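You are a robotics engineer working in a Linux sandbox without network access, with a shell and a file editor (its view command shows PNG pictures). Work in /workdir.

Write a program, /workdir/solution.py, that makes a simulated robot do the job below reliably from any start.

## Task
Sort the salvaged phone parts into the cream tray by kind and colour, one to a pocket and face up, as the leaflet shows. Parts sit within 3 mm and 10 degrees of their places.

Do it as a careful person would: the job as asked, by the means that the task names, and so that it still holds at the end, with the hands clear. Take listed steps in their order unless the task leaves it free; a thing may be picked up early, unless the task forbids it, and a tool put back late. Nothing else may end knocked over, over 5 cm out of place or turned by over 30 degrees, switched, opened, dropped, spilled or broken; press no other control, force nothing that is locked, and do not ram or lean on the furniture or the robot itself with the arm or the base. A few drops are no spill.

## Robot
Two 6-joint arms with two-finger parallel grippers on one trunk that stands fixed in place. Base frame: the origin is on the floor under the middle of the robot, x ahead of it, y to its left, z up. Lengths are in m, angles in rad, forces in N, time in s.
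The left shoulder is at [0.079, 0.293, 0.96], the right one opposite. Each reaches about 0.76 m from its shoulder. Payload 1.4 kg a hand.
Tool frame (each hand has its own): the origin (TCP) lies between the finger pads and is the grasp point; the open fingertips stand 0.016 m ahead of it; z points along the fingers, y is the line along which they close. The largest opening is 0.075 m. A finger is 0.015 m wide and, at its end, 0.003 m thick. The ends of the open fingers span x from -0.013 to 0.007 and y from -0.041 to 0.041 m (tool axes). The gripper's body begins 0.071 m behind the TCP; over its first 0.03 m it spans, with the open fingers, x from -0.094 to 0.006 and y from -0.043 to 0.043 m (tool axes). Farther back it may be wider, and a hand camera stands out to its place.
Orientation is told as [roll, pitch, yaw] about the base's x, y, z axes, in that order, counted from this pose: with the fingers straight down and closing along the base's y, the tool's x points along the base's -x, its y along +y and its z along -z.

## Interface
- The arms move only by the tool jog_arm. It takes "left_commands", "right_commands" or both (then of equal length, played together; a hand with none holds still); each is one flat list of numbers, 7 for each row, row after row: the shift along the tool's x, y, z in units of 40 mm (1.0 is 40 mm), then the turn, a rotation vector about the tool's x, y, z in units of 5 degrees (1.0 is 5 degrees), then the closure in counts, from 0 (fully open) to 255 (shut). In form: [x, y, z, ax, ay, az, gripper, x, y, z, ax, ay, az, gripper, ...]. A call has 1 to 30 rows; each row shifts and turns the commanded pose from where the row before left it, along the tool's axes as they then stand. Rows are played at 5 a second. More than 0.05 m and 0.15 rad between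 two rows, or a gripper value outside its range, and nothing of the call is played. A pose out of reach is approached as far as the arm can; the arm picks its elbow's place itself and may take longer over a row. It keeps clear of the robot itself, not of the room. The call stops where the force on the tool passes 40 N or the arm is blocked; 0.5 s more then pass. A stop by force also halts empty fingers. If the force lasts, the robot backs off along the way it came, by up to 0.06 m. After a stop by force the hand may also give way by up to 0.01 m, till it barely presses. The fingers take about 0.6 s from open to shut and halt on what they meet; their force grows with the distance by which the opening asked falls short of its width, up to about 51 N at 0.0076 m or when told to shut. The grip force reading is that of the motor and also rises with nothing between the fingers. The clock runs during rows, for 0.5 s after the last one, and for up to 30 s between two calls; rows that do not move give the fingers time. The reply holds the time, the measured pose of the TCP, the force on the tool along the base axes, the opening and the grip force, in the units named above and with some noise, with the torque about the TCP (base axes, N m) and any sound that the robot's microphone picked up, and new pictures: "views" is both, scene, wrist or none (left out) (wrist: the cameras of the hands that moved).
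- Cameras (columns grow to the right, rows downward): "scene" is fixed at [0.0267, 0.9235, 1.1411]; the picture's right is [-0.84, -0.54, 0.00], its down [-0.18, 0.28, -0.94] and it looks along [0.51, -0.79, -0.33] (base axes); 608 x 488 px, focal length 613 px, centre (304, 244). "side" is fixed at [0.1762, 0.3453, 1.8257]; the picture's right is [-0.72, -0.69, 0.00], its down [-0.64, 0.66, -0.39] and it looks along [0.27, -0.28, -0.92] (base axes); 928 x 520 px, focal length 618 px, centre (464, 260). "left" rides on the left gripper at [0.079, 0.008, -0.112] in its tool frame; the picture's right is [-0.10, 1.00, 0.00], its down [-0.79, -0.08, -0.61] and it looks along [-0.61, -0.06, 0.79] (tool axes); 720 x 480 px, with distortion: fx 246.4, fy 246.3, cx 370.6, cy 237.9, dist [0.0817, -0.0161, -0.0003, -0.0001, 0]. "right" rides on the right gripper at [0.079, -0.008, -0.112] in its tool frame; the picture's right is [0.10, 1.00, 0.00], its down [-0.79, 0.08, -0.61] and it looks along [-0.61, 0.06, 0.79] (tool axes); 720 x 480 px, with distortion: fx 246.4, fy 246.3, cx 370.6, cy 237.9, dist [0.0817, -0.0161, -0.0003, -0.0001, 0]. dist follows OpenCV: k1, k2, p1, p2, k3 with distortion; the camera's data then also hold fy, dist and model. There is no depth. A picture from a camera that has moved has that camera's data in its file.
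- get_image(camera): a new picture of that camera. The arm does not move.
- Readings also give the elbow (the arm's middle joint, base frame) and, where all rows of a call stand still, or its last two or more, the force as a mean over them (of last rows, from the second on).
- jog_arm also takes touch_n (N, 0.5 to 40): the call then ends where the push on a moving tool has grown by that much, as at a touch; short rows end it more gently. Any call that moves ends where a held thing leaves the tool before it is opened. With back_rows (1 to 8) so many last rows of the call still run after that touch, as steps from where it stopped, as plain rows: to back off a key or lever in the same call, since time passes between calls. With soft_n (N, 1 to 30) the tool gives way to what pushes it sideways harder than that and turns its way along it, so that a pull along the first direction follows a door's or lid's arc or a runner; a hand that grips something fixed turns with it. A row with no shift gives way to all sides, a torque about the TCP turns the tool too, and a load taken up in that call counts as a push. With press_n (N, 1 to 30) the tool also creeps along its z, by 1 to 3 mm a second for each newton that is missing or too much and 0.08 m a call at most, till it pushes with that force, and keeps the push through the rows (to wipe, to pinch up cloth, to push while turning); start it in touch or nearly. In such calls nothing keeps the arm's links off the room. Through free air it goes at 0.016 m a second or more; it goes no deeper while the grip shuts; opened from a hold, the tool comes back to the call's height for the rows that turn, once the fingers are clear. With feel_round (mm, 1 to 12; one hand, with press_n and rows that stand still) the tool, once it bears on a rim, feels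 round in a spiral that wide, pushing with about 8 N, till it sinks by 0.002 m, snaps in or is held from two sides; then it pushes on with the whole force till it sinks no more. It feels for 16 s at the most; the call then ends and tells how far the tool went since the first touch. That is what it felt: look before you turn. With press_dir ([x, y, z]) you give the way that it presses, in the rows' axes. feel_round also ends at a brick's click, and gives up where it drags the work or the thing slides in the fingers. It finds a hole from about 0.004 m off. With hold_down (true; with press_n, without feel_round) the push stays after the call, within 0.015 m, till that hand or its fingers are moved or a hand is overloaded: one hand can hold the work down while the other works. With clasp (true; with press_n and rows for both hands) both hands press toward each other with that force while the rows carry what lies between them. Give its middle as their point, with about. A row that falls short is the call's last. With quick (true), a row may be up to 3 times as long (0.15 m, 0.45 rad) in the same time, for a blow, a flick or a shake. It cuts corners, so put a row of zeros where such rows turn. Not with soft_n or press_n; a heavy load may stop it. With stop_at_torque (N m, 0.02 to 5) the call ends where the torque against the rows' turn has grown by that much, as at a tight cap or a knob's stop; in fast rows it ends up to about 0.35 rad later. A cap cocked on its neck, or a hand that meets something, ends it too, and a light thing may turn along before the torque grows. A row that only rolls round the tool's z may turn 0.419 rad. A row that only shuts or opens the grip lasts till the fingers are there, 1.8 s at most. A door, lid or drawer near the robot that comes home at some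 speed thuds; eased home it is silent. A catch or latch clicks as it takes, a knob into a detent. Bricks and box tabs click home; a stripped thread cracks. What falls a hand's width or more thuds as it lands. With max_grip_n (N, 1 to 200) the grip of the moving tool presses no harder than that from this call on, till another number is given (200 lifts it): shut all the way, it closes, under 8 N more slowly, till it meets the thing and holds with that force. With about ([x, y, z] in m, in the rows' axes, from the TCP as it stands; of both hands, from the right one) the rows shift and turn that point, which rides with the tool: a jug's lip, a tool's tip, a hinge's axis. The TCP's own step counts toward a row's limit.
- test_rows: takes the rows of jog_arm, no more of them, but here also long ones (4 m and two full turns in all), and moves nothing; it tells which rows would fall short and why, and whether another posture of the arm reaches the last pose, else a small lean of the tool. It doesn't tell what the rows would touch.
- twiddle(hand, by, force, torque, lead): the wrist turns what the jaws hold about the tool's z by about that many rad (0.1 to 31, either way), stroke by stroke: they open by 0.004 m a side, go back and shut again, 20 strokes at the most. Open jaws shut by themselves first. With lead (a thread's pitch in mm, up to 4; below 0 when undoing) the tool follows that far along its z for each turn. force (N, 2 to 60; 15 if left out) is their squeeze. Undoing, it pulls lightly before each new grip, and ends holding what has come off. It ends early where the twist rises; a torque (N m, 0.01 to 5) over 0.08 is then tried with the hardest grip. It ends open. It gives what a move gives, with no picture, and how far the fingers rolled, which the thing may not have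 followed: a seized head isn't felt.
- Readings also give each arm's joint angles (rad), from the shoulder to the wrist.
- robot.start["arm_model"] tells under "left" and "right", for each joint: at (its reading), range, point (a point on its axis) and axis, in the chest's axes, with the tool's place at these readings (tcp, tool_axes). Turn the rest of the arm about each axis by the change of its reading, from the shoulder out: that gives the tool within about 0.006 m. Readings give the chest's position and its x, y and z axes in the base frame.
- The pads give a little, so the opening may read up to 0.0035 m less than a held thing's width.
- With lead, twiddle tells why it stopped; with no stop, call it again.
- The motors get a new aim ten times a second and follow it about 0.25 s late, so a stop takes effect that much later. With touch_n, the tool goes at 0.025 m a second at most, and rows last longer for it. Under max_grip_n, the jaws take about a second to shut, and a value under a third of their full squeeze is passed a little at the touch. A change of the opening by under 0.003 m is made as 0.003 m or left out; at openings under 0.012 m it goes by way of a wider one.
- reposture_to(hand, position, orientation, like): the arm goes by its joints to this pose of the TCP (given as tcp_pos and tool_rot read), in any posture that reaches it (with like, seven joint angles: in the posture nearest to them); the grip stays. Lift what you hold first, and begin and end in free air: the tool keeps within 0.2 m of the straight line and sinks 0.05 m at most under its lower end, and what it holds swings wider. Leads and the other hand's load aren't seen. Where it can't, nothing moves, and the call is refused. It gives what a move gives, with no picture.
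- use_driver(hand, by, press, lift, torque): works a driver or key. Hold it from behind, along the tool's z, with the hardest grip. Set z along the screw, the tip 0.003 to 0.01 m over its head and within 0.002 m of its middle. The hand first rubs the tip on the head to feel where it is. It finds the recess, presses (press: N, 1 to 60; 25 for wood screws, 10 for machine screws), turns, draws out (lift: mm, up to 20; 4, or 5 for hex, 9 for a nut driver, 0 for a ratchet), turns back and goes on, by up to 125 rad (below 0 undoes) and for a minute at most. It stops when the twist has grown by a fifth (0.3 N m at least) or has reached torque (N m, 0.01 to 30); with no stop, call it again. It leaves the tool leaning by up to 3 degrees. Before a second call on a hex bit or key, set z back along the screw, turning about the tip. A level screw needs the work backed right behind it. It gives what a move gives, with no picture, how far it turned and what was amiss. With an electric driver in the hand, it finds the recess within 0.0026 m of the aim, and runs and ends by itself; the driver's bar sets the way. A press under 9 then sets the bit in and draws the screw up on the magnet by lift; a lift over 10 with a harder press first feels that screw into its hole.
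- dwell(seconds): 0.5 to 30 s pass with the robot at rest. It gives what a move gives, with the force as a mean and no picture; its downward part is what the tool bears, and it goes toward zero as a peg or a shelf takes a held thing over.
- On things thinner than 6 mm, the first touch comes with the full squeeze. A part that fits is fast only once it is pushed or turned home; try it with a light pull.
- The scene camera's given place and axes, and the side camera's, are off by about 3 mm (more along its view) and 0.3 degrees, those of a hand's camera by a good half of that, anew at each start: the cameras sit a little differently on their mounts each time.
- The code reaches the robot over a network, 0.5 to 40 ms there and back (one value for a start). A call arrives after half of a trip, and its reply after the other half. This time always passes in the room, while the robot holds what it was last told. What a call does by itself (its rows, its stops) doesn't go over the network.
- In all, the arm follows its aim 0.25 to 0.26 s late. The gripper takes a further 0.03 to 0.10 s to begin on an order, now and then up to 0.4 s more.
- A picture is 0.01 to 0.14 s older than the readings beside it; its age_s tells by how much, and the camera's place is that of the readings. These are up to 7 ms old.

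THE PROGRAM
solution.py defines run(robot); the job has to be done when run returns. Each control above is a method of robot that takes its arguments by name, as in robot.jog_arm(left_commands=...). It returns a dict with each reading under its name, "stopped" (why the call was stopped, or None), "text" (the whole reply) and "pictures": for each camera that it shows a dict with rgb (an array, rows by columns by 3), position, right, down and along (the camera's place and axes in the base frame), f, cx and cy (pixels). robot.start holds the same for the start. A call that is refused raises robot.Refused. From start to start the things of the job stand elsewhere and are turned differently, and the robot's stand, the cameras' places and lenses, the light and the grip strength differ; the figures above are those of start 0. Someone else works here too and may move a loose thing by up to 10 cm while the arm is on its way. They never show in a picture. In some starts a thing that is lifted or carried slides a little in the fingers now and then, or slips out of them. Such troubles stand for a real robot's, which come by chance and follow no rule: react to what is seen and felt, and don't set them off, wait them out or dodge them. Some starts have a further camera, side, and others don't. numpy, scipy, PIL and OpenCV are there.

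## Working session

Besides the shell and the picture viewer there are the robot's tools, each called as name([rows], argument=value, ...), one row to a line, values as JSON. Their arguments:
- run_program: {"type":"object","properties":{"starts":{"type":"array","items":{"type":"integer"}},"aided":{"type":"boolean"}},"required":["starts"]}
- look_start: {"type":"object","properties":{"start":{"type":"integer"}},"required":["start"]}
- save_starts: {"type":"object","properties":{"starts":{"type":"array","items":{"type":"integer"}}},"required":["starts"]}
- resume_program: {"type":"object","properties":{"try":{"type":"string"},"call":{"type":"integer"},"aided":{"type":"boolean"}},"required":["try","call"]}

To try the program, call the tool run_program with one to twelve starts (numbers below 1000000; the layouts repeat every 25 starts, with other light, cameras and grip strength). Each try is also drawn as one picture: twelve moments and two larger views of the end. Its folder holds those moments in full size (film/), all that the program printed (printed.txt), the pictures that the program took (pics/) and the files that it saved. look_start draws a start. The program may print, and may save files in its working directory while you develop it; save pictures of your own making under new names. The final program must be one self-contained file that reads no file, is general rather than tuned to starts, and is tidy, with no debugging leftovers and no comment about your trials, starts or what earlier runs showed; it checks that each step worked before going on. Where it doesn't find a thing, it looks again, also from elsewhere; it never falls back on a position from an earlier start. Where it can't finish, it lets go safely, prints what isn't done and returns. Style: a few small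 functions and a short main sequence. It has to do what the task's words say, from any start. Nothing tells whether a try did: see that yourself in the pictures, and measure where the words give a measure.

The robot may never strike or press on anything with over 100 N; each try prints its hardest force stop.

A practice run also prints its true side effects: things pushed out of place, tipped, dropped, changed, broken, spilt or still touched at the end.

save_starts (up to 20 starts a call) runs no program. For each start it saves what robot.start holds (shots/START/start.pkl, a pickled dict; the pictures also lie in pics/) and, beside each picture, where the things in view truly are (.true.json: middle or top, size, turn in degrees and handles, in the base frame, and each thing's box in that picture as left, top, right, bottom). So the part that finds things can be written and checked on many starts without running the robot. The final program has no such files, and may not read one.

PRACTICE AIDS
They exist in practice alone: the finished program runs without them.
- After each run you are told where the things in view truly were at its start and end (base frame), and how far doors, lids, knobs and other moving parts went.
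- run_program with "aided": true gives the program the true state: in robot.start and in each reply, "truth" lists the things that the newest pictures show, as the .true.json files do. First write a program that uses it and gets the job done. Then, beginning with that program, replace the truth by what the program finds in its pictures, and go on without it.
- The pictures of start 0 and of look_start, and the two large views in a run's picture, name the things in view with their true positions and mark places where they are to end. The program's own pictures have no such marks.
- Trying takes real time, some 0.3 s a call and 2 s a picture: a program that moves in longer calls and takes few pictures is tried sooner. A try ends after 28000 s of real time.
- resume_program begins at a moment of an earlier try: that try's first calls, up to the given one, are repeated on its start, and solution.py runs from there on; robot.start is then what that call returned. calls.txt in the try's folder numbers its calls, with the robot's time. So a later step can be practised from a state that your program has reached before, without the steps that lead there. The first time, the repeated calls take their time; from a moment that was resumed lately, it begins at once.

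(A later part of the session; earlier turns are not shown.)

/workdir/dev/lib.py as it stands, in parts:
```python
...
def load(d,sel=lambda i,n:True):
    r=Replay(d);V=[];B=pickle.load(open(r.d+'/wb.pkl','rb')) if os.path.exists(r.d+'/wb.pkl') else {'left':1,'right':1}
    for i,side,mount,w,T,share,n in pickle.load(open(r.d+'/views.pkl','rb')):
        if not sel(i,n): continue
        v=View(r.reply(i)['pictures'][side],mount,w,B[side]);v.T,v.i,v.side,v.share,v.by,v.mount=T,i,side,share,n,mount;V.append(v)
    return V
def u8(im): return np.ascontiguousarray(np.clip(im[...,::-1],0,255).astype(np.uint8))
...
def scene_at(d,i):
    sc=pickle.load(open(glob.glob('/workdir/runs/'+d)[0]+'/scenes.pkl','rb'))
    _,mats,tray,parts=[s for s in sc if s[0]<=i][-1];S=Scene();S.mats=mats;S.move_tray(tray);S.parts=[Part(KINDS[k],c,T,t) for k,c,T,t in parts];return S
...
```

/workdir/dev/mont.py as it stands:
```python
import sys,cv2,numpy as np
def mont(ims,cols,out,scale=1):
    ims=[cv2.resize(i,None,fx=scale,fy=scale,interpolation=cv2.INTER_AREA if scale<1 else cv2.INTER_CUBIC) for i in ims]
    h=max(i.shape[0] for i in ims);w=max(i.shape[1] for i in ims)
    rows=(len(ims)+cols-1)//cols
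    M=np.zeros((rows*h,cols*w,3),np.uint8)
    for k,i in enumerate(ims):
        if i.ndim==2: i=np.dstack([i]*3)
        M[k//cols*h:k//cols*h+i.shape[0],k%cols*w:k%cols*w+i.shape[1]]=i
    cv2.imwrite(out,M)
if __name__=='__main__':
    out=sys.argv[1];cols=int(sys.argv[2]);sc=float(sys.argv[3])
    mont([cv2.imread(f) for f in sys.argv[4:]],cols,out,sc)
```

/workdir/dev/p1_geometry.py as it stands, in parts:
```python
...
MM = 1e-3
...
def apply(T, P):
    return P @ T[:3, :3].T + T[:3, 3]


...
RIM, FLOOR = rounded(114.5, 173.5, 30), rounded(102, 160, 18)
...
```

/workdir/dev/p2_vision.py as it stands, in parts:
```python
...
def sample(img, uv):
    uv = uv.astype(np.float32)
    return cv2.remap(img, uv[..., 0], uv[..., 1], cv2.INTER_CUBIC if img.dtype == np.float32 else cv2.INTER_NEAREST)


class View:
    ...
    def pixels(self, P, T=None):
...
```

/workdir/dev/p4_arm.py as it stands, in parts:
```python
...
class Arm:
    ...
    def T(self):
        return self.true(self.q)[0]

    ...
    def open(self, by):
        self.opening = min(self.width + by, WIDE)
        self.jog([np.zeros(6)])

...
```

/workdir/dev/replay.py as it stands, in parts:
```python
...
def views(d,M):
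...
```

```bash
cd /workdir/dev; cat p5_scene.py p6_plan.py
```

```text
# ---------------------------------------------------------------- what is known of the table

SURE, CLEAR = 0.25, 0.45  # degrees of trust in a sighting


def in_work_area(T):
    """Whether a place is near enough to the tray, and short of the leaflet with its pictures of parts."""
    x, y = T[:2, 3]
    return abs(y) < 0.5 and (x < 0.24 or abs(y) > 0.25)


class Scene:
    def __init__(self):
        self.tray, self.pockets = np.eye(4), [replace(pocket) for pocket in POCKETS]
        self.parts, self.dropped, self.examined, self.mats, self.surveys = [], [], [], {}, 0
        self.draw_ground()

    def draw_ground(self):
        self.ground = np.full(MAP, TABLE, np.float32)
        layers = [(poly, T, z) for T in self.mats.values() for poly, z in ((MAT, MAT_TOP), (RIBS[0], RIB_TOP), (RIBS[1], RIB_TOP))]
        layers += [(RIM, self.tray, 0.01), (FLOOR, self.tray, 0)] + [(poly, self.tray, 0.008) for poly in DIVIDERS]
        for pocket in self.pockets:
            x, y = np.array(pocket.kind.size[:2]) / 2
            layers += [(rect(-x - 3, x + 3, -y - 3, y + 3), pocket.T, WALL), (rect(-x - 1, x + 1, -y - 1, y + 1), pocket.T, 0)]
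            layers += [] if pocket.kind.tall else [(rect(-x - 4, x + 4, -7, 7), pocket.T, 0)]  # gaps for the fingers
        for poly, T, z in layers:
            paint(self.ground, poly, T, z)

    def height(self, p):
        return self.ground[cells(p)]

    def in_tray(self, T):
        return (abs((inv(self.tray) @ T)[:2, 3]) < RIM.max(0) * MM).all()

    def was_examined(self, part):
        return any(gap(part.T, T) < 0.03 for T in self.examined)

    def move_tray(self, T):
        for thing in self.pockets + [part for part in self.parts if self.in_tray(part.T)]:
            thing.T = T @ inv(self.tray) @ thing.T
        self.tray = T
        self.draw_ground()

    def locate(self, part, view, spread):
        enough = 0 if part.kind.tumbled else 0.5 if self.in_tray(part.T) else 0.7 if part.kind is MODULE else 0.55
        return locate(part, view, self.ground, spread, enough)

    def seated_unknown(self, view):
        """Parts that seem to lie in pockets that were taken for empty, as find_parts gives them."""
        pockets = [pocket for pocket in self.pockets if not self.filling(pocket) and view.shows_well(pocket)]
        shares = [fit(pocket.edges, pocket.T, [view], RESTING, (5, 3, 2, 1.5))[1] for pocket in pockets]
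        return [(replace(pocket, trust=share ** 2), share) for pocket, share in zip(pockets, shares) if share > 0.5]

    def hiding(self, part):
        """The known parts of which this may be only another sighting. A missing part that is clearly seen may also lie on a seated one."""
        others = self.loose() if part.trust > CLEAR and self.missing(part) else self.parts
        return [other for other in self.parts if other.hides(part) and (other in others or other.like(part) and gap(other.T, part.T) < 0.004)]

    def notice(self, view):
        """Adds the parts in a picture. Of two in one place the better sighting stays, and of each sort only the best are taken as sure."""
        lost = {pocket.kind.name for pocket in POCKETS if self.surveys and self.missing(pocket)}
        for part, score in self.seated_unknown(view) + find_parts(view, self.ground, lost):
            if in_work_area(part.T) and all(other.trust < part.trust for other in self.hiding(part)):
                part.T, share = self.locate(part, view, 0.001)
                part.colour, part.trust = colour_of(part.kind, part.T, view), share * max(score, share)
                least = CLEAR if part.kind in (BOARD_BACK, BEZEL_BACK) else SURE if self.was_examined(part) else 0.15
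                if part.colour and view.shows_well(part) and part.trust > least:
                    self.parts.append(part)
        for part in sorted(self.forget(lambda part: True), key=lambda part: -part.trust):
            if not self.hiding(part):
                part.trust = part.trust if self.missing(part) else min(part.trust, SURE)
                self.parts.append(part)

    def forget(self, which):
        gone = list(filter(which, self.loose()))
        self.parts = [part for part in self.parts if part not in gone]
        return gone

    def heights(self, without):
        """The ground with the other parts on it."""
        heights = self.ground.copy()
        for part in self.parts:
            if part is not without and part.trust > SURE:
                top = apply(part.T, part.layer(part.kind.size[2]))
                np.maximum.at(heights, cells(top), top[:, 2].astype(np.float32))
        return heights

    def rooms(self, T):
        """How far beside a part the fingers may come down. In the tray they must not get outside a pocket's walls."""
        return (0.002,) if self.in_tray(T) else (0.005, 0.003)

    def way_out(self, part):
        """The shift that gets a part on the table out from under the tray's overhanging rim, or None if it isn't there."""
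        if part.T[2, 3] < TABLE + 0.003 and self.height(apply(part.T, part.layer(0, 1))).max() > 0.009:
            p = (inv(self.tray) @ part.T)[:2, 3]
            return self.tray[:3, :2] @ unit(np.sign(p) * np.maximum(abs(p) - (RIM.max(0) - 30) * MM, 0)) * 0.012

    def filling(self, pocket):
        return next((part for part in self.parts if part.trust > SURE and part.fills(pocket)), None)

    def missing(self, part):
        """How many parts of this sort are not known for sure."""
        return sum(map(part.like, POCKETS)) - sum(other.like(part) and other.trust > SURE for other in self.parts)

    def loose(self):
        seated = [self.filling(pocket) for pocket in self.pockets]
        return [part for part in self.parts if part not in seated]

    def in_the_way(self, part, pocket):
        """A loose part that lies on this part or its pocket, or close beside them."""
        return next((other for other in self.loose() if other is not part and other.trust > SURE and (
            other.touches(pocket, 6) or other.touches(part, 6) and other.kind.size[2] > part.kind.size[2])), None)

    def cover(self):
        """A module on or beside a rib, where it might lie on another part."""
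        modules = [part for part in self.loose() if part.kind.tall and part.trust > SURE and not self.in_tray(part.T)
                   and np.isclose(self.height(apply(part.T, part.layer(0, 12))), RIB_TOP).any()]
        return max(modules, key=lambda part: part.T[2, 3], default=None)

    def landmarks(self):
        pairs = [(self.filling(pocket), pocket) for pocket in self.pockets]
        return np.vstack([placed(part.T, part.edges[::3]) if part else placed(pocket.T, pocket.kind.mark) for part, pocket in pairs])

    def dark_patches(self):
        """The outlines of the labels and parts in the pockets, in the tray's frame."""
        shapes = [pocket.kind.tinted if self.filling(pocket) else pocket.kind.mark[:, :2] / MM for pocket in self.pockets]
        return [shape + pocket.T[:2, 3] / MM for shape, pocket in zip(shapes, POCKETS)]


# ---------------------------------------------------------------- choosing grips

HOVER = 0.03
LEANS = np.radians([-27, -20, -12, 0, 8, 16, 22, 27, 32, 36, 39, 43, 50])
PAD = np.array([(0.007 - u * (0.015 + 0.022 * t), 0, 0.016 - 0.001 * u - 0.029 * t)
                for u in np.linspace(0, 1, 31) for t in np.linspace(0, 0.4, 25)])  # the end of a finger's pad, in the tool's frame
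SLIDES = np.array(sorted(range(-18, 19, 3), key=abs)) * MM  # how far off the gripping point a part may be taken
RESTS = sorted(product((-0.155, -0.1, -0.03), np.arange(-0.36, 0.4, 0.035)), key=lambda p: abs(p[1]) + 2 * p[0])  # where parts may wait


@dataclass
class Grip:
    arm: Arm
    kind: Kind
    lean: float
    quarter: int  # quarter turns of the hand against the part

    @property
    def width(self):
        return self.kind.size[1 - self.quarter % 2] * MM

    @cached_property
    def footing(self):
        """The hand's pose with the middle of what the slanting fingertips touch at the origin, and half the length of that."""
        H = hand([0, 0, 0], 0, self.lean)
        x, _, z = apply(H, PAD).T
        touching = x[z < z.min() + (3 if self.kind.tall else 2.5) * MM]
        return pose([-(touching.min() + touching.max()) / 2, 0, -z.min()]) @ H, np.ptp(touching) / 2

    def on(self, T, slide=0):
        """The hand's pose on a part at T."""
        kind, across = self.kind, self.quarter % 2
        if T[2, 2] > (0.93 if kind.tall else 0.97):
            middle = np.array([0, 0, kind.size[2] * MM / 2])
            T = level(apply(T, middle) - middle, heading(T))
        point = level(np.r_[kind.grip_at, 0] * np.eye(3)[across] * MM, self.quarter * np.pi / 2)
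        return T @ point @ pose([slide, 0, kind.tips[0] * MM]) @ self.footing[0]

    def headroom(self, heights, H, room):
        """The least height of the hand and its camera over what lies under them, as these close from room beside the part."""
        t, u, v = np.meshgrid([0, 0.06, 0.15, 0.3, 0.5, 0.8], np.linspace(0, 1, 12), np.linspace(0, 1, 7))
        x, y = 0.008 - u * (0.017 + 0.022 * t), self.width / 2 + 0.001 + v * (room + 0.003 + 0.0055 * t)
        P = apply(H, np.vstack([np.stack([x, side * y, 0.016 - 0.03 * t], -1).reshape(-1, 3) for side in (1, -1)]))
        P = np.vstack([P, apply(H, BELLY), apply(H, CAMERA) + np.c_[disc(0.02), np.full(16, -0.016)]])
        return (P[:, 2] - heights[cells(P)]).min()

    def around(self, T, heights, rooms):
        """For picking a part up: a price, the hand's pose, how far what lies there holds the hand up, and the room beside each finger."""
        best, farthest = (np.inf,), max(0.004, self.kind.flats[self.quarter % 2] * MM + self.footing[1] - 0.004)
        for slide, room in product(SLIDES[abs(SLIDES) < farthest], rooms):
            price = 150 * (0.005 - room) + 100 * abs(slide) + (abs(slide) > 0.004)
            if price < best[0]:
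                H = self.on(T, slide)
                lift = max(0, -self.headroom(heights, H, room))
                too_high = max(0, apply(inv(T) @ raised(H, lift), PAD)[:, 2].min() - self.kind.tips[1] * MM)
                price += 100 * lift + 1000 * too_high + 3 * (too_high > 0.0007)
                best = min(best, (price, H, lift, room), key=lambda option: option[0])
        return best


def hovering(H):
    """The pose over H in which the fingers are clear of everything and the camera has a fair view of what lies under them."""
    return raised(H, max(0, HOVER - apply(H, np.vstack([PAD, BELLY]))[:, 2].min(), 0.1 - apply(H, CAMERA)[2]))


def grips(arms, kind, T, surroundings=None, across=False, exact=False):
    """The grips with which a part can be set down at T or, given its surroundings, picked up there, with their prices."""
    found = {}
    for arm, lean, quarter in product(arms, LEANS, range(0, 4, 1 if across or kind.symmetry > 1 else 2)):
        grip = Grip(arm, kind, lean, quarter)
        H = grip.on(T)
        if (strain := arm.strain(H)) < np.inf and arm.strain(hovering(H)) < np.inf:
            key = arm, lean, quarter * (kind.symmetry == 1)
            price = lean ** 2 / 2 + 0.4 * (lean < 0) + (3 + 6 * exact) * max(0, lean - 0.62) + 3 * (exact and lean > kind.steepest)
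            price += strain + 0.1 * arm.parked + key[2] % 2
            if surroundings:
                face_on = unit(apply(hovering(H), CAMERA) - T[:3, 3]) @ T[:3, 2]
                price += grip.around(T, *surroundings)[0] + 20 * (H[:3, 1] @ T[:3, 2]) ** 2 + 12 * H[2, 1] ** 2 + 10 * max(0, 0.55 - face_on)
            found[key] = min(found.get(key, (np.inf,)), (price, grip), key=lambda f: f[0])
    return found


def link(picks, places):
    """The cheapest way to carry a part: its price, and the grips as they stand to the part at the two ends."""
    ways = [(picks[key][0] + places[key][0], picks[key][1], places[key][1]) for key in picks if key in places]
    return min(ways, key=lambda way: way[0], default=(np.inf, None, None))


def free_rests(heights):
    """Level places with room around them, on the table or a mat."""
    around = (np.c_[disc(0.034, n=60), np.zeros(60)] * np.linspace(0, 1, 12)[:, None, None]).reshape(-1, 3)
    grounds = [(p, heights[cells(around + [*p, 0])]) for p in RESTS]
    return [pose([*p, z[0]]) for p, z in grounds if np.ptp(z) < MM and z[0] < -2 * MM]


def turning_over(arms, kind):
    """The grips that let a tumbled part go once it has been taken with the greatest lean: a module a quarter turn on, a flat part beyond upright."""
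    return {(arm, LEANS[-1], 0): (0, Grip(arm, kind, -0.65 if kind.tall else -0.92, 0)) for arm in arms}


def plan(arms, scene, part, pocket):
    """The next move toward a pocket, or aside if that is None: two grips and where it ends. Where one grip won't do, it ends on the table."""
    kind, heights = part.kind, scene.heights(part)
    here = heights, scene.rooms(part.T)
    across = kind.symmetry == 1 and min((price for price, _ in grips(arms, kind, part.T, here).values()), default=np.inf) > 2.5
    picks, places = grips(arms, kind, part.T, here, across), {}
    if pocket:
        places = turning_over(arms, kind) if kind.tumbled else grips(arms, kind, pocket.T, exact=True)
    best = *link(picks, places), pocket
    rests = [T for T in free_rests(heights) if gap(T, part.T) > 0.03 and (pocket or abs(T[1, 3]) > 0.07)]
    fair = max(3.5, 3 + min((price for price, _ in picks.values()), default=np.inf))
    for tried, rest in enumerate(sorted(rests, key=lambda T: 0 if pocket else gap(T, part.T) + T[0, 3])[:8]):
        if best[0] <= fair + tried:
            break
        for yaw in np.radians(range(0, 360 // kind.symmetry, 45)):
            spot = replace(part, T=rest @ level([0, 0, 0], yaw))
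            there = grips(arms, kind, spot.T, (heights, scene.rooms(spot.T)) if kind.tumbled else None, across)
            price, *first = link(picks, there)
            best = min(best, (price + (link(there, places)[0] + 0.5 if pocket else 0), *first, spot), key=lambda way: way[0])
    return best[1:]
```

```bash
cd /workdir/dev; cat p7_moves.py; cat log.py; cat drop.py; cat q32.py; cat lib.py
```

```text
# ---------------------------------------------------------------- looking

def rise(arm):
    if (hovering(arm.T) - arm.T)[2, 3] < 0.008:
        return True
    if arm.joints(hovering(arm.T)) is None:
        return arm.step(np.array([0, -0.07, 0.02, 0, 0, 0]))
    return arm.go(hovering(arm.T))


def travel(arm, H):
    return rise(arm) and arm.go(hovering(H), 0.006)


def park(arm):
    if not arm.parked:
        rise(arm)
        arm.parked = arm.go(hand(arm.base + [0.3, 0.45 * arm.sign, 0.86]), 0.03)


def take_turn(arms, arm):
    for other in arms:
        if other is not arm:
            park(other)
    arm.parked = False


def observe(arm, scene):
    """A picture, placed by the tray if that is in sight. What the arm's errors can't explain is a shift of the tray."""
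    view = arm.look()
    seen, share, H = arm.sight(view, scene.landmarks())
    if share is not None and share < FOUND and view.T[2, 3] > 0.07:
        T = refind_tray(view, scene.tray, scene.dark_patches(), scene.landmarks())
        if T is not None:
            scene.move_tray(T)
            seen, share, H = arm.sight(view, scene.landmarks())
    if share is not None and share > FOUND:
        if not arm.learn(view, seen, H):
            shift = flattened(arm.reckoned(view)) @ inv(flattened(seen))
            scene.move_tray(shift @ scene.tray)
            seen = shift @ seen
        arm.adopt(view, seen, H)
        view.tray = scene.tray
    return view


def track(part, view, scene, *spreads):
    """Updates a part's pose from a close picture. False if it isn't there. Glare may take its colour away, but gives it no other."""
    for spread in spreads:
        T, share = scene.locate(part, view, spread)
        colour = colour_of(part.kind, T, view)
        least = {MODULE: 0.42 if colour else 0.58, BEZEL_BACK: 0.22}.get(part.kind, 0.38)
        if share > least and colour in (part.colour, 'black', None):
            part.T, part.trust = T, share * 0.8
            return True
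    return False


def calibrate(arm):
    """Finds the tray with this arm's camera, and so where the hand truly is and what colour cast the camera has."""
    for x, y, z in ((0.42, 0.05 + 0.08 * arm.sign, 0.93), (0.40, 0.05, 0.86), (0.36, 0.1 * arm.sign, 0.9), (0.46, 0.14 * arm.sign, 0.9)):
        arm.go(hand(arm.base + [x, y, z], 0, 0.15), 0.02)
        view = arm.look()
        T = find_tray(view) if arm.find_fingers(view) else None
        if T is not None:
            view.T = inv(T) @ view.T
            seen, share, H = arm.sight(view, MARKS)
            if share and share > FOUND and arm.learn(view, seen, H):
                arm.balance = white_balance(view)
                return True
    return False


def look_down(arm, scene, spots, yaw=0, height=0.06, slant=0):
    """Pictures from over these spots on the table, with the hand leaning by about slant."""
    views = []
    for x, y in spots:
        poses = [hovering(hand([max(x, arm.base[0] + 0.26), y, height], yaw, lean)) for lean in LEANS[LEANS >= 0]]
        H = min(poses, key=lambda H: arm.strain(H) + (1 + 4 * slant) * abs(norm(H[:2, 2]) - slant))
        if arm.strain(H) < np.inf and rise(arm):
            arm.opening = WIDE
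            views += [observe(arm, scene)] if arm.go(H, 0.012) else []
    return views


def look_around(arms, scene, T, yaws, slant=0):
    """Close pictures of a place from several sides, taken as they are asked for."""
    arm = arms[int(T[1, 3] < -0.04)]
    take_turn(arms, arm)
    for yaw in yaws:
        yield from look_down(arm, scene, [T[:2, 3]], yaw, 0.04 - 0.02 * slant, slant)


def examine(arms, scene, T):
    """Learns anew what lies at a place, and gives the pictures."""
    views = list(look_around(arms, scene, T, (0, 0.7, -0.7)))
    scene.forget(lambda part: gap(part.T, T) < 0.03)
    scene.examined.append(T)
    for view in views:
        scene.notice(view)
    return views


def check_face(arms, scene, part):
    """A holder that may have been dropped lies face down unless a slanting picture shows its recess."""
    if part.kind is HOLDER and any(map(part.like, scene.dropped)):
        if not any(shows_recess(view, part) for view in look_around(arms, scene, part.T, (0, 0.8, -0.8, 1.5, -1.5), 0.55)):
            part.kind, part.trust = HOLDER_BACK, 1


def survey(arm, scene):
    """Looks over this arm's half of the table, each time from other places, for its mat and the parts."""
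    shift, yaw = ((0, 0), (0.025, 0.6), (-0.025, -0.6))[scene.surveys % 3]
    rows = enumerate((0.03, 0.2, 0.36) if arm.sign > 0 else (-0.09, -0.26, -0.42))
    spots = [(x, y + shift) for k, y in rows for x in np.linspace(-0.17 - shift, 0.63 + arm.base[0] if k else 0.04, 4 if k else 3)[::(-1) ** k]]
    views = look_down(arm, scene, spots, yaw)
    mat = find_mat(views)
    if mat is not None:
        scene.mats[arm.side] = mat
        scene.draw_ground()
    for view in views:
        scene.notice(view)


def search_table(arms, scene):
    scene.forget(lambda part: True)
    for arm in sorted(arms, key=lambda arm: arm.parked):
        take_turn(arms, arm)
        survey(arm, scene)
    scene.surveys += 1


def votes(scene, pocket, views):
    """How many more of the three nearest pictures of a pocket show its part well seated than don't."""
    clear = sorted((view for view in views if view.tray is scene.tray and view.shows_well(pocket)), key=lambda view: gap(view.T, pocket.T))
    return sum(1 if track(seen := replace(pocket), view, scene, 0.001) and seen.fills(pocket) else -1 for view in clear[:3])


def check_tray(arms, scene):
    """Looks at the seated parts again, closely if in doubt. One that most pictures don't show well seated is taken to lie on a wall."""
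    views = []
    for arm in sorted(arms, key=lambda arm: arm.parked):
        take_turn(arms, arm)
        spots = [apply(scene.tray, np.array([x, y, 0]))[:2] for y in ((0.11, 0.02) if arm.sign > 0 else (-0.1,)) for x in (-0.07, 0.04)]
        views += look_down(arm, scene, spots)
    for pocket, lead in [(pocket, votes(scene, pocket, views)) for pocket in scene.pockets if scene.filling(pocket)]:
        if lead <= 0:
            scene.parts.remove(scene.filling(pocket))
            lead += votes(scene, pocket, examine(arms, scene, pocket.T))
        if part := scene.filling(pocket):
            check_face(arms, scene, part)
            if lead <= 0:
                part.T, part.trust = raised(part.T, WALL), 1


# ---------------------------------------------------------------- moving parts

class Failed(Exception):
    pass


def need(condition, trouble):
    if not condition:
        raise Failed(trouble)


def holding(grip):
    return grip.arm.opening == 0 and abs(grip.arm.width - grip.width + 0.001) < 0.003


def in_hand(part, grip, view, guess):
    """The held part's pose in the tool's frame. It is looked for farther off if it seems to have slid."""
    view = copy(view)
    view.T, fits = grip.arm.mount, []
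    for spread in (1, 4):
        sigma = np.array([0.001, 0.0005 / spread, 0.001, 0.015, 0.04, 0.015]) * spread
        fits.append(fit(part.edges, guess, [view], sigma, (5 * spread, 5, 3, 2, 1.5)))
    held, share, _ = fits[int(fits[1][1] > max(0.5, fits[0][1] + 0.08))]
    need(share > 0.22, 'it is not seen in the hand')
    return held


def squared(held):
    """A part's pose in the tool's frame after the fingers have centred it and turned it square to their pads."""
    side = max((held[:3, i] * s for i in (0, 1) for s in (1, -1)), key=lambda axis: axis[1])
    return pose(held[:3, 3] * [1, 0, 1], turn(np.cross(side, [0, 1, 0])) @ held[:3, :3])


def levelling(arm, H, held):
    """The hand's axes near the pose H that bring a part which has pivoted between the pads as near to level as the arm allows."""
    tilt = np.cross((H @ held)[:3, 2], [0, 0, 1]) @ H[:3, 1]
    poses = [H @ pose(TIP) @ pose(np.zeros(3), turn([0, share * tilt, 0])) @ pose(-TIP) for share in (1, 0.7, 0.4) if abs(tilt) > 0.15]
    return next((T for T in poses if arm.strain(T) < np.inf), H)[:3, :3]


def pick(scene, part, grip):
    """Lifts a part and gives its pose in the hand."""
    arm = grip.arm
    _, H, lift, room = grip.around(part.T, scene.heights(part), scene.rooms(part.T))
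    arm.opening = grip.width + 2 * room
    need(travel(arm, H), 'the hand did not get there')
    need(track(part, observe(arm, scene), scene, 0.004, 0.008), 'it is not there')
    need(part in scene.loose() or scene.was_examined(part), 'it is in its pocket after all')
    for close in (False, True):
        if close and unit(apply(arm.T, CAMERA) - part.T[:3, 3]) @ part.T[:3, 2] > 0.45:
            track(part, observe(arm, scene), scene, 0.002)
        error = part.T[2, 3] - scene.height(part.T[:3, 3])
        if abs(error) < 0.004 and part.T[2, 2] > 0.997 and not scene.in_tray(part.T):
            part.T, arm.fix = raised(part.T, -error), raised(arm.fix, -error)
        _, H, lift, _ = grip.around(part.T, scene.heights(part), [room])
        above, within = (0.003 * (lift > 0), 0.0003 + room / 4) if close else (0.01, 0.003)
        need(arm.settle(raised(H, lift + above), within, 0.001 + above / 5), 'the hand did not settle')
    for _ in range(3 * (lift > 0)):
        arm.go(raised(H, lift - 0.002 * (not part.kind.tall)), tries=1)
        if arm.miss(H)[2] + lift > -0.001:
            break
    held = squared(inv(arm.T) @ part.T)
    arm.shut()
    need(holding(grip), 'the fingers missed it')
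    part.trust, shift = 0, scene.way_out(part)
    need((shift is None or arm.go(pose(shift + [0, 0, 0.002]) @ arm.T)) and rise(arm), 'it slipped')
    return held


def place(scene, part, grip, held, goal):
    """Lets the held part go as low over its goal as the fingers can, and looks how it lies."""
    arm, exact = grip.arm, goal in scene.pockets
    for higher in (0, 0.02, 0.04):
        H = raised(hovering(grip.on(goal.T)), higher)
        need(travel(arm, H) and holding(grip), 'it did not get there')
        view = observe(arm, scene)
        if seen := not exact or view.tray is not None and gap(grip.on(goal.T), H) < 0.01:
            break
    need(seen, 'the tray is not seen')
    held = in_hand(part, grip, view, held)
    R = levelling(arm, grip.on(goal.T), held)
    if R[:, 2] @ arm.T[:3, 2] < 0.995:
        need(travel(arm, pose(goal.T[:3, 3] - R @ held[:3, 3], R)), 'it did not get there')
    for attempt in range(6):
        above, within = 0.005 * (attempt == 0), 0.0009 + 0.0001 * attempt if exact else 0.005
        H, heights = pose(goal.T[:3, 3] - R @ held[:3, 3], R), np.maximum(scene.heights(part), WALL if exact else TABLE)
        lowest = apply(H @ held, np.c_[part.outline() * MM, np.zeros(24)])[:, 2].min() - goal.T[2, 3]
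        H = raised(H, max(0.0025 - grip.headroom(heights, H, 0.004), 0.002 - lowest))
        if there := norm(arm.miss(H)[:2]) < within and abs(arm.miss(H)[2]) < (0.002 if exact else 0.003):
            break
        arm.settle(raised(H, above), 0.6 * within + above / 5, 0.0012 + above / 5)
        need(holding(grip), 'it slipped')
        if exact:
            observe(arm, scene)
    need(there, 'the hand did not settle')
    let_go(scene, part, arm, held)
    need(track(part, observe(arm, scene), scene, 0.004), 'it is not where it was put')


def let_go(scene, part, arm, held):
    part.T = flattened(arm.T @ held, scene.height((arm.T @ held)[:3, 3]))
    arm.open(0.007)
    rise(arm)


def put_down(scene, part, grip):
    """Lets go of what the hand holds as low as it can, at a free place if it can get to one."""
    arm, heights = grip.arm, scene.heights(part)
    poses = [grip.on(T @ level([0, 0, 0], yaw)) for T in free_rests(heights) for yaw in np.radians(range(0, 360, 30))]
    H = min(poses, key=lambda H: arm.strain(hovering(H)) - 200 * grip.headroom(heights, H, 0.003) + 2 * gap(H, np.eye(4)), default=arm.T)
    if arm.strain(hovering(H)) < np.inf and travel(arm, H):
        observe(arm, scene)
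    arm.settle(raised(arm.T, 0.003 - grip.headroom(heights, arm.T, 0.003)), 0.005, 0.002)
    let_go(scene, part, arm, inv(grip.on(np.eye(4))))


def give_up(scene, part, grip):
    """Frees the hand after a mishap, and notes its pose so that the next try goes another way."""
    arm = grip.arm
    arm.mishaps.append(arm.T)
    if arm.opening == 0:
        arm.shut()
        if part.trust == 0 and arm.width > 0.005:
            put_down(scene, part, grip)
        else:
            part.T = flattened(arm.T @ pose(TIP))
            arm.open(0.007)


def carry(arms, scene, part, pocket):
    """Takes a part one move toward its pocket, or aside. After a mishap it lets go safely and finds out where things are."""
    check_face(arms, scene, part)
    first, last, goal = plan(arms, scene, part, pocket if part.T[2, 2] > 0.95 else None)
    origin = part.T
    try:
        need(first, 'no grip reaches it')
        take_turn(arms, first.arm)
        held = pick(scene, part, first)
        if part.kind.tumbled and goal is pocket:
            put_down(scene, part, last)
            find_again(arms, scene, part)
        else:
            place(scene, part, last, held, goal)
    except Failed as trouble:
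        print(f'Trouble with a {part}: {trouble}.')
        if first:
            give_up(scene, part, last)
        find_again(arms, scene, part)
    if not pocket and gap(part.T, origin) > 0.01:
        examine(arms, scene, origin)


def find_again(arms, scene, part):
    """Looks for a part where it was last, and failing that on the whole table."""
    if part in scene.loose():
        scene.parts.remove(part)
        scene.dropped.append(part)
        missing = scene.missing(part)
        examine(arms, scene, part.T)
        if scene.missing(part) >= max(missing, 1):
            search_table(arms, scene)


def fill(arms, scene, pocket):
    """Gets a part into this pocket, clearing the way for it and searching the table once if need be."""
    part, searched = None, False
    for _ in range(10):
        if scene.filling(pocket):
            return
        if part not in scene.loose():
            alike = [part for part in scene.loose() if part.like(pocket)]
            part = min(alike, key=lambda part: gap(part.T, pocket.T) - 20 * min(part.trust, 0.33), default=None)
        if part and part.trust <= SURE:
            examine(arms, scene, part.T)
        elif other := scene.in_the_way(part, pocket) if part else pocket.kind is not MODULE and scene.cover():
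            carry(arms, scene, other, None)
        elif part:
            on_another = part.touches(pocket, 0) and scene.missing(part) and any(map(part.like, scene.dropped))
            carry(arms, scene, part, None if on_another else pocket)
        elif not searched:
            search_table(arms, scene)
            searched = True


def run(robot):
    scene, arms = Scene(), [Arm(robot, side) for side in ('left', 'right')]
    for arm in arms:
        take_turn(arms, arm)
        if not calibrate(arm):
            print('Not done: the tray was not found, so no part was sorted.')
            return
        survey(arm, scene)
    scene.surveys += 1
    for _ in range(4):
        for pocket in scene.pockets:
            fill(arms, scene, pocket)
        check_tray(arms, scene)
        empty = [str(pocket) for pocket in scene.pockets if not scene.filling(pocket)]
        if not empty:
            break
    for arm in arms:
        park(arm)
    print(f'Not done: no {", ".join(empty)} in its pocket.' if empty else 'All parts are in their pockets.')


# ================================================================ development wrapper
import pickle, sys, time
np.set_printoptions(precision=1,suppress=True,linewidth=200)
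class Cut(Exception): pass
class Recorder:
    def __init__(s,robot):
        s.r=robot;s.start=robot.start;s.Refused=robot.Refused;s.log=[];s.views=[];s.notes=open('notes.txt','w');s.scenes=[];s.locs=[];s.hands=[]
    def __getattr__(s,name):
        def call(**k):
            if len(s.log)>2200: raise Cut()
            o=getattr(s.r,name)(**k)
            s.log.append((name,k,{**o,'pictures':{c:{a:b for a,b in p.items() if a!='rgb'} for c,p in o.get('pictures',{}).items()}}))
            if o.get("stopped"): note('   STOPPED',str(o['stopped'])[:150])
            elif 'sound' in o['text'] or 'heard' in o['text']: note('   SOUND',[l for l in o['text'].split('\n') if 'sound' in l or 'heard' in l])
            return o
        return call
    def save(s):
        pickle.dump((s.start,s.log),open('log.pkl','wb'))
        pickle.dump([(i,a.side,a.mount,w,v.T,getattr(v,'share',0),n) for i,a,w,v,n in s.views],open('views.pkl','wb'));pickle.dump({a.side:a.balance for i,a,w,v,n in s.views},open('wb.pkl','wb'))
        pickle.dump((s.locs,s.hands),open('locs.pkl','wb'));pickle.dump(s.scenes,open('scenes.pkl','wb'));s.notes.close()
REC=None
def note(*a): print(len(REC.log),*a,file=REC.notes,flush=True)
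def mm(T,O=np.eye(4)): return diff(T,O)*1e3
def wrap(owner,name):
    def deco(f):
        g=globals() if owner is None else None
        old=g[name] if g else getattr(owner,name)
        new=lambda *a,**k:f(old,*a,**k)
        g.__setitem__(name,new) if g else setattr(owner,name,new)
    return deco
class Light: pass
def kn(k): return 'side' if k is ON_ITS_SIDE else 'down' if k is MODULE_BACK else k.name+'_back'*k.tumbled
@wrap(Arm,'look')
def _(old,a):
    r=REC
    for k,e in enumerate(r.views[:-30]):
        if isinstance(e[3],View): l=Light();l.T=e[3].T;l.share=getattr(e[3],'share',0);r.views[k]=(*e[:3],l,e[4])
    v=old(a);v.i=len(r.log)-1;v.share=None
    r.views.append((v.i,a,a.width,v,sys._getframe(3).f_code.co_name));return v
@wrap(Arm,'sight')
def _(old,a,v,L):
    o=old(a,v,L);v.share=o[1] and round(float(o[1]),2);v.jump='' if o[0] is None else mm(o[0],a.reckoned(v))[:3];return o
@wrap(Scene,'move_tray')
def _(old,s,T):
    note('TRAY MOVED',mm(T));old(s,T)
@wrap(None,'refind_tray')
def _(old,*a):
    t=time.time();o=old(*a);note('   refind',o is not None,'share',a[0].share,round(time.time()-t,1),'s view',a[0].i);return o
@wrap(None,'observe')
def _(old,a,s):
    v=old(a,s)
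    if sys._getframe(2).f_code.co_name=='place': note('   obs',v.share,v.jump)
    return v
@wrap(Arm,'settle')
def _(old,a,T,*p,**k):
    n=len(REC.log);o=old(a,T,*p,**k);note('   settle',o,len(REC.log)-n,-a.miss(T)*1e3);return o
@wrap(Arm,'go')
def _(old,a,T,*p,**k):
    o=old(a,T,*p,**k)
    if not o: note('   go failed',a.joints(T) is None,-a.miss(T)*1e3)
    return o
@wrap(Arm,'shut')
def _(old,a):
    old(a);note('   shut',round(a.width*1e3,1),'tip',apply(a.T,TIP)*1e3)
@wrap(None,'locate')
def _(old,part,v,*p):
    kind,T=part.kind,part.T;S,s=old(part,v,*p)
    if sys._getframe(3).f_code.co_name=='notice': return S,s
    REC.locs.append((v.i,kn(kind),part.colour,T,p[1],S,s));note('   locate',kn(kind),colour_of(kind,S,v),'share',round(s,2),'moved',mm(S,T)[[0,1,2,5]],'z',round(S[2,3]*1e3,1),'tilt',round(np.degrees(np.arccos(min(1,S[2,2]))),1),'| loc',v.share,v.jump,'view',v.i);return S,s
_fit=fit
@wrap(None,'fit')
def _(old,*a):
    global FITS
    FITS=FITS[-1:]+[old(*a)];return FITS[-1]
FITS=[]
@wrap(None,'in_hand')
def _(old,part,g,v,guess):
    REC.hands.append((v.i,kn(part.kind),part.colour,guess))
    try: return old(part,g,v,guess)
    finally: note('   in hand',mm(FITS[0][0],guess),round(FITS[0][1],2),'wide',mm(FITS[1][0],guess)[[0,2,4]],round(FITS[1][1],2),'view',v.i)
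@wrap(None,'plan')
def _(old,arms,scene,part,goal):
    t=time.time();o=a,b,end=old(arms,scene,part,goal)
    note('PLAN',kn(part.kind) if part.kind.tumbled else part,mm(part.T),round(part.trust,2),a and (a.arm.side,round(np.degrees(a.lean)),a.quarter,b.quarter),'to',end is not None and mm(end.T)[[0,1,5]],'s',round(time.time()-t,1))
    REC.scenes.append((len(REC.log),dict(scene.mats),scene.tray,[(kn(p.kind),p.colour,p.T,p.trust) for p in scene.parts]));return o
@wrap(None,'let_go')
def _(old,scene,part,arm,held):
    T=arm.T@held;g=min(scene.pockets,key=lambda p:gap(p.T,T))
    if scene.in_tray(T): note('   RELEASE',part,mm(T,g.T),'tip z',round(apply(arm.T,TIP)[2]*1e3,1))
    old(scene,part,arm,held)
@wrap(None,'place')
def _(old,scene,part,grip,held,goal):
    old(scene,part,grip,held,goal);note('   LIES',part,mm(part.T,goal.T),scene.in_tray(goal.T) and ('seated' if part not in scene.loose() else 'NOT SEATED'))
@wrap(None,'need')
def _(old,c,t):
    if not c: note('FAILED',t)
    old(c,t)
@wrap(None,'survey')
def _(old,arm,scene):
    note('SURVEY',arm.side);old(arm,scene)
    note('   mats',{k:mm(T)[[0,1,5]] for k,T in scene.mats.items()})
    for p in scene.loose():
        if p.T[1,3]*arm.sign>-.03 and p.trust>.15: note('   seen',kn(p.kind) if p.kind.tumbled else p,mm(p.T),round(p.trust,2))
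@wrap(None,'examine')
def _(old,arms,scene,T):
    note('EXAMINE',mm(T)[:3]);V=old(arms,scene,T)
    for p in scene.parts:
        if gap(p.T,T)<.04 or gap(p.T,T)<.12 and p.trust>SURE and p in scene.loose(): note('   there',kn(p.kind) if p.kind.tumbled else p,mm(p.T),round(p.trust,2),p not in scene.loose())
    return V
@wrap(None,'shows_recess')
def _(old,v,h):
    o=old(v,h);note('   RECESS',h,o,unit(apply(inv(h.T),v.T[:3,3]))*100,'view',v.i);return o
@wrap(None,'votes')
def _(old,scene,k,V):
    o=old(scene,k,V)
    if o<3: note('   votes',k,o)
    return o
@wrap(None,'check_tray')
def _(old,arms,scene):
    note('CHECK');old(arms,scene)
    for k in scene.pockets:
        p=min(scene.parts,key=lambda p:gap(p.T,k.T));note('   FINAL',k,p,mm(p.T,k.T),round(p.trust,2),p.fills(k))
    note('   base',[(a.side,a.base*1e3,a.errors[0]*1e3) for a in arms])
@wrap(None,'run')
def _(old,robot):
    global REC
    REC=Recorder(robot);t=time.time()
    try: old(REC)
    except Cut: print('CUT')
    finally: note('END',round(time.time()-t),'s');REC.save()


_place, DICE, DONE = place, None, set()


def place(scene, part, grip, held, goal):
    global DICE
    arm = grip.arm
    DICE = DICE or np.random.default_rng(int(abs(arm.robot.start['left_tcp_pos'][0]) * 1e4))
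    if goal in scene.pockets and goal not in DONE and not scene.in_tray(part.T):
        DONE.add(goal)
        end = hovering(grip.on(goal.T))
        if DICE.random() < 0.6 and arm.joints(end) is not None:
            Ts = [arm.true(q)[0] for q in np.linspace(arm.q, arm.joints(end), 80)]
            Ts = [raised(T, z - T[2, 3]) for T, z in zip(Ts, np.linspace(arm.T[2, 3], end[2, 3], 80))]
            Ts = [T for T in Ts if (abs(apply(T, TIP)[:2]) < [0.135, 0.195]).all()]
            arm.go(Ts[int(DICE.random() ** 1.6 * len(Ts))])
            arm.open(0.007)
            arm.opening = 0
            note('DROP', part, apply(arm.T, TIP) * 1e3)
            need(False, 'dropped')
    _place(scene, part, grip, held, goal)
from lib import *
d=sys.argv[1];p=np.array(list(map(float,sys.argv[2:4])))*MM;a,b=map(int,sys.argv[4:6])
S=scene_at(d,a)
for v in load(d,lambda i,n:a<=i<=b):
    if not v.shows(np.r_[p,0][None])[0]: continue
    print(v.i,v.share)
    for part,score in find_parts(v,S.ground,set(sys.argv[6:])):
        if norm(part.T[:2,3]-p)<.02:
            T,share=S.locate(part,v,0.001)
            print('    ',kn(part.kind),part.colour,diff(part.T,np.eye(4))*1e3,'score %.2f trust %.2f'%(score,part.trust),'-> %.2f %.2f'%(share,share*max(share,score)),diff(T,np.eye(4))*1e3)
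import pickle,glob,time,sys,os
from mont import mont
from replay import Replay
exec(''.join(open(f).read() for f in sorted(glob.glob('/workdir/dev/p[0-9]_*.py'))))
np.set_printoptions(precision=1,suppress=True,linewidth=200)
def load(d,sel=lambda i,n:True):
    r=Replay(d);V=[];B=pickle.load(open(r.d+'/wb.pkl','rb')) if os.path.exists(r.d+'/wb.pkl') else {'left':1,'right':1}
    for i,side,mount,w,T,share,n in pickle.load(open(r.d+'/views.pkl','rb')):
        if not sel(i,n): continue
        v=View(r.reply(i)['pictures'][side],mount,w,B[side]);v.T,v.i,v.side,v.share,v.by,v.mount=T,i,side,share,n,mount;V.append(v)
    return V
def u8(im): return np.ascontiguousarray(np.clip(im[...,::-1],0,255).astype(np.uint8))
def stitch(V,z=.004,shape=(521,1021)):
    best=None
    for v in V:
        im,ok=v.from_above(np.array([0,0,z]),shape)
        xs,ys=((np.arange(n)-n//2)*MM for n in shape);D=v.T[:3,3]-np.stack(np.broadcast_arrays(xs[:,None],ys,z),-1)
        w=ok*D[...,2]/norm(D,axis=2)**3
        if best is None: best,out=w,im*ok[...,None]
        m=w>best;out[m]=im[m];best=np.maximum(best,w)
    return u8(out[::-1,::-1])
def draw(im,v,E,T,c=(0,255,0),s=1):
    P=E[:,:3].copy();facing=((apply(inv(T),v.T[:3,3])-P)*np.cross(E[:,3:6],[0,0,1])).sum(1)>0;P[:,2]-=facing*E[:,6]
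    for p in v.pixels(apply(T,P)): cv2.circle(im,tuple(((p+.5)*s-.5).round().astype(int)),0 if s<3 else 1,c,-1)
def crop(v,p,half=45,s=4,models=()):
    im=u8(cv2.resize(v.lens['rgb'],None,fx=s,fy=s,interpolation=cv2.INTER_CUBIC))
    for E,T,c in models: draw(im,v,E,T,c,s)
    c=v.pixels(np.asarray(p));return cv2.getRectSubPix(im,(2*half*s,)*2,(float(round(c[0]*s)),float(round(c[1]*s))))
KINDS={k.name:k for k in (BOARD,HOLDER,BEZEL,MODULE)};KINDS.update(module_back=MODULE,side=ON_ITS_SIDE,down=MODULE_BACK,board_back=BOARD_BACK,holder_back=HOLDER_BACK,bezel_back=BEZEL_BACK)
def kn(k): return next(n for n in KINDS if KINDS[n] is k)
def scene_at(d,i):
    sc=pickle.load(open(glob.glob('/workdir/runs/'+d)[0]+'/scenes.pkl','rb'))
    _,mats,tray,parts=[s for s in sc if s[0]<=i][-1];S=Scene();S.mats=mats;S.move_tray(tray);S.parts=[Part(KINDS[k],c,T,t) for k,c,T,t in parts];return S
def tilt(T): return round(float(np.degrees(np.arccos(min(1,T[2,2])))),1)
```

```bash
cd /workdir/dev; cp -r /workdir/dev/p[0-9]_*.py /tmp/ ; mkdir -p bak/v13pre; cp p[0-9]_*.py bak/v13pre/; ls /workdir/runs | tail -15; cat l14.py; cat sm.sh nt.sh; ./nt.sh 036_start98 1015 1080
```

```text
034_start91
034_start92
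034_start94
035_start101
035_start87
035_start91
035_start93
035_start94
035_start96
035_start98
035_start99
036_start76
036_start91
036_start98
036_start99
from lib import *
# crops around a world point: RUN x y z ids...
d=sys.argv[1];p=np.array(list(map(float,sys.argv[2:5])))*MM;ids=list(map(int,sys.argv[5:]));ims=[]
locs,hands=pickle.load(open('../runs/'+d+'/locs.pkl','rb'));L={l[0]:l for l in locs}
for v in load(d,lambda i,n:ids[0]<=i<=ids[1] if len(ids)==2 else i in ids):
    if not v.shows(p[None])[0]: continue
    M=[(Part(KINDS[L[v.i][1]],L[v.i][2],None).edges,L[v.i][5],(0,255,0))] if v.i in L else []
    im=crop(v,p,48,4,M);cv2.putText(im,str(v.i),(3,14),0,.5,(255,255,255));ims.append(im)
rm=os.path.exists('m1.png') and os.remove('m1.png')
mont(ims[:12],4,'m1.png')
#!/bin/sh
# short summary
for d in /workdir/runs/$1; do echo "== $d"; grep "FAILED\|STOPPED\|SOUND\|NOT SEATED\|TRAY MOVED\|SURVEY\|EXAMINE\|CHECK\|END\|settle False\|go failed\|FINAL.*False" $d/notes.txt | sed 's/  */ /g; s/\[ /[/g' | cut -c1-110 | head -${2:-40}; done
#!/bin/sh
# usage: nt.sh run [from] [to]
grep -v "   seen\|settle True" /workdir/runs/$1/notes.txt | sed 's/  */ /g; s/\[ /[/g' | awk -v a=${2:-0} -v b=${3:-99999} '$1>=a && $1<=b' | cut -c1-150
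1016 locate module black share 0.86 moved [-1.2 -0.6 -0.5 1.1] z -6.8 tilt 0.5 | loc None view 1015
1019 locate module black share 0.83 moved [-0. -0.1 0.2 -9.6] z -6.8 tilt 0.6 | loc None view 1018
1022 shut 13.6 tip [-208.4 213.2 1. ]
1025 DROP module [-91.5 172.9 32. ]
1025 FAILED dropped
1026 shut 0.0 tip [-91.5 172.9 32. ]
1027 EXAMINE [-91.5 172.9 0. ]
1033 there module [-98.8 149.7 10. 0.3 -3.6 238. ] 0.46 False
1033 PLAN module [-98.8 149.7 10. 0.3 -3.6 238. ] 0.46 ('left', 8, 0, 0) to [-18. 101.8 1.3] s 1.2
1035 locate module black share 0.54 moved [-3.5 -0.3 -0.1 -41.3] z 9.9 tilt 0.3 | loc 0.62 [1.6 0.1 -0.3] view 1034
1037 locate module black share 0.68 moved [5.2 0.6 -7.4 81.9] z 2.5 tilt 2.7 | loc 0.62 [2.5 0.1 -0.6] view 1036
1042 shut 0.0 tip [-107. 152.6 8.9]
1042 FAILED the fingers missed it
1043 shut 0.0 tip [-107. 152.6 8.9]
1044 EXAMINE [-107. 152.6 0. ]
1051 there module [-99.7 148.8 9.6 5.8 -0.5 317.3] 0.53 False
1051 PLAN module [-99.7 148.8 9.6 5.8 -0.5 317.3] 0.53 ('left', 16, 3, 0) to [-18. 101.8 1.3] s 1.9
1053 locate module None share 0.16 moved [-5.5 5.5 0.4 168.3] z 10.0 tilt 0.1 | loc 0.69 [0.9 3.5 -0.2] view 1052
1053 locate module black share 0.52 moved [2. 9.3 0.2 -108.4] z 9.8 tilt 0.5 | loc 0.69 [0.9 3.5 -0.2] view 1052
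1055 locate module black share 0.57 moved [0.8 0.3 -1.8 57.7] z 8.0 tilt 5.0 | loc 0.71 [1.2 3.3 0.3] view 1054
1063 shut 0.0 tip [-100. 161.8 9.5]
1063 FAILED the fingers missed it
1064 shut 0.0 tip [-100. 161.8 9.4]
1065 EXAMINE [-100. 161.8 0. ]
1072 there module [-99.3 149.3 10. -1.7 -1.9 273. ] 0.49 False
1072 PLAN module [-99.3 149.3 10. -1.7 -1.9 273. ] 0.49 ('left', 0, 1, 0) to [-18. 101.8 1.3] s 1.3
1074 locate module black share 0.66 moved [2.5 4.3 -5. -16.4] z 5.0 tilt 40.1 | loc 0.79 [1.5 3.4 1.2] view 1073
1074 go failed True [-0.2 -13. 2.2 -672.1 -203.4 4.2]
1079 settle False 5 [-5.7 2.3 1.2 -276.9 -128.9 -48.3]
1079 FAILED the hand did not settle
1079 EXAMINE [-96.8 153.6 5. ]
```

```bash
cd /workdir/dev; cat > q33.py <<'E'
from lib import *
d=sys.argv[1];ids=list(map(int,sys.argv[4:]));c=np.array([float(sys.argv[2]),float(sys.argv[3]),0])*MM;ims=[]
for v in load(d,lambda i,n:i in ids):
  for z in (0,):
    s=6;n=420
    xs=-(np.arange(n)-n//2)*MM/s
    P=c+[0,0,z*MM]+np.stack(np.broadcast_arrays(xs[:,None],xs,0),-1)
    im=u8(sample(v.img,v.pixels(P)))
    S=scene_at(d,v.i)
    def pl(poly,zz,col):
        Q=apply(S.tray,np.c_[poly,[zz]*len(poly)]*MM);eye=v.T[:3,3];Q=eye+(Q-eye)*(z*MM-eye[2])/(Q[:,2:]-eye[2])
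        cv2.polylines(im,[np.int32(n//2-(Q[:,:2]-c[:2])[:,::-1]/MM*s)],True,col,1)
    pl(FLOOR,0,(0,255,0));pl(FLOOR,10,(255,0,0));pl(RIM,10,(0,0,255))
    cv2.putText(im,str(v.i)+str((v.T[:3,3]*1e3).round()),(3,14),0,.5,(0,0,0));ims.append(im)
mont(ims,4,'m1.png')
E
python q33.py 036_start98 -90 148 1028 1030 1032 1034 1036 1045 1047 1050 1052 1054 1073; python - <<'E'
import pickle
print([(i,s) for i,s,*_ in pickle.load(open('/workdir/runs/036_start98/views.pkl','rb')) if 1020<i<1080])
E
```

```text
[(1028, 'left'), (1030, 'left'), (1032, 'left'), (1034, 'left'), (1036, 'left'), (1046, 'left'), (1048, 'left'), (1050, 'left'), (1052, 'left'), (1054, 'left'), (1067, 'left'), (1069, 'left'), (1071, 'left'), (1073, 'left')]
```

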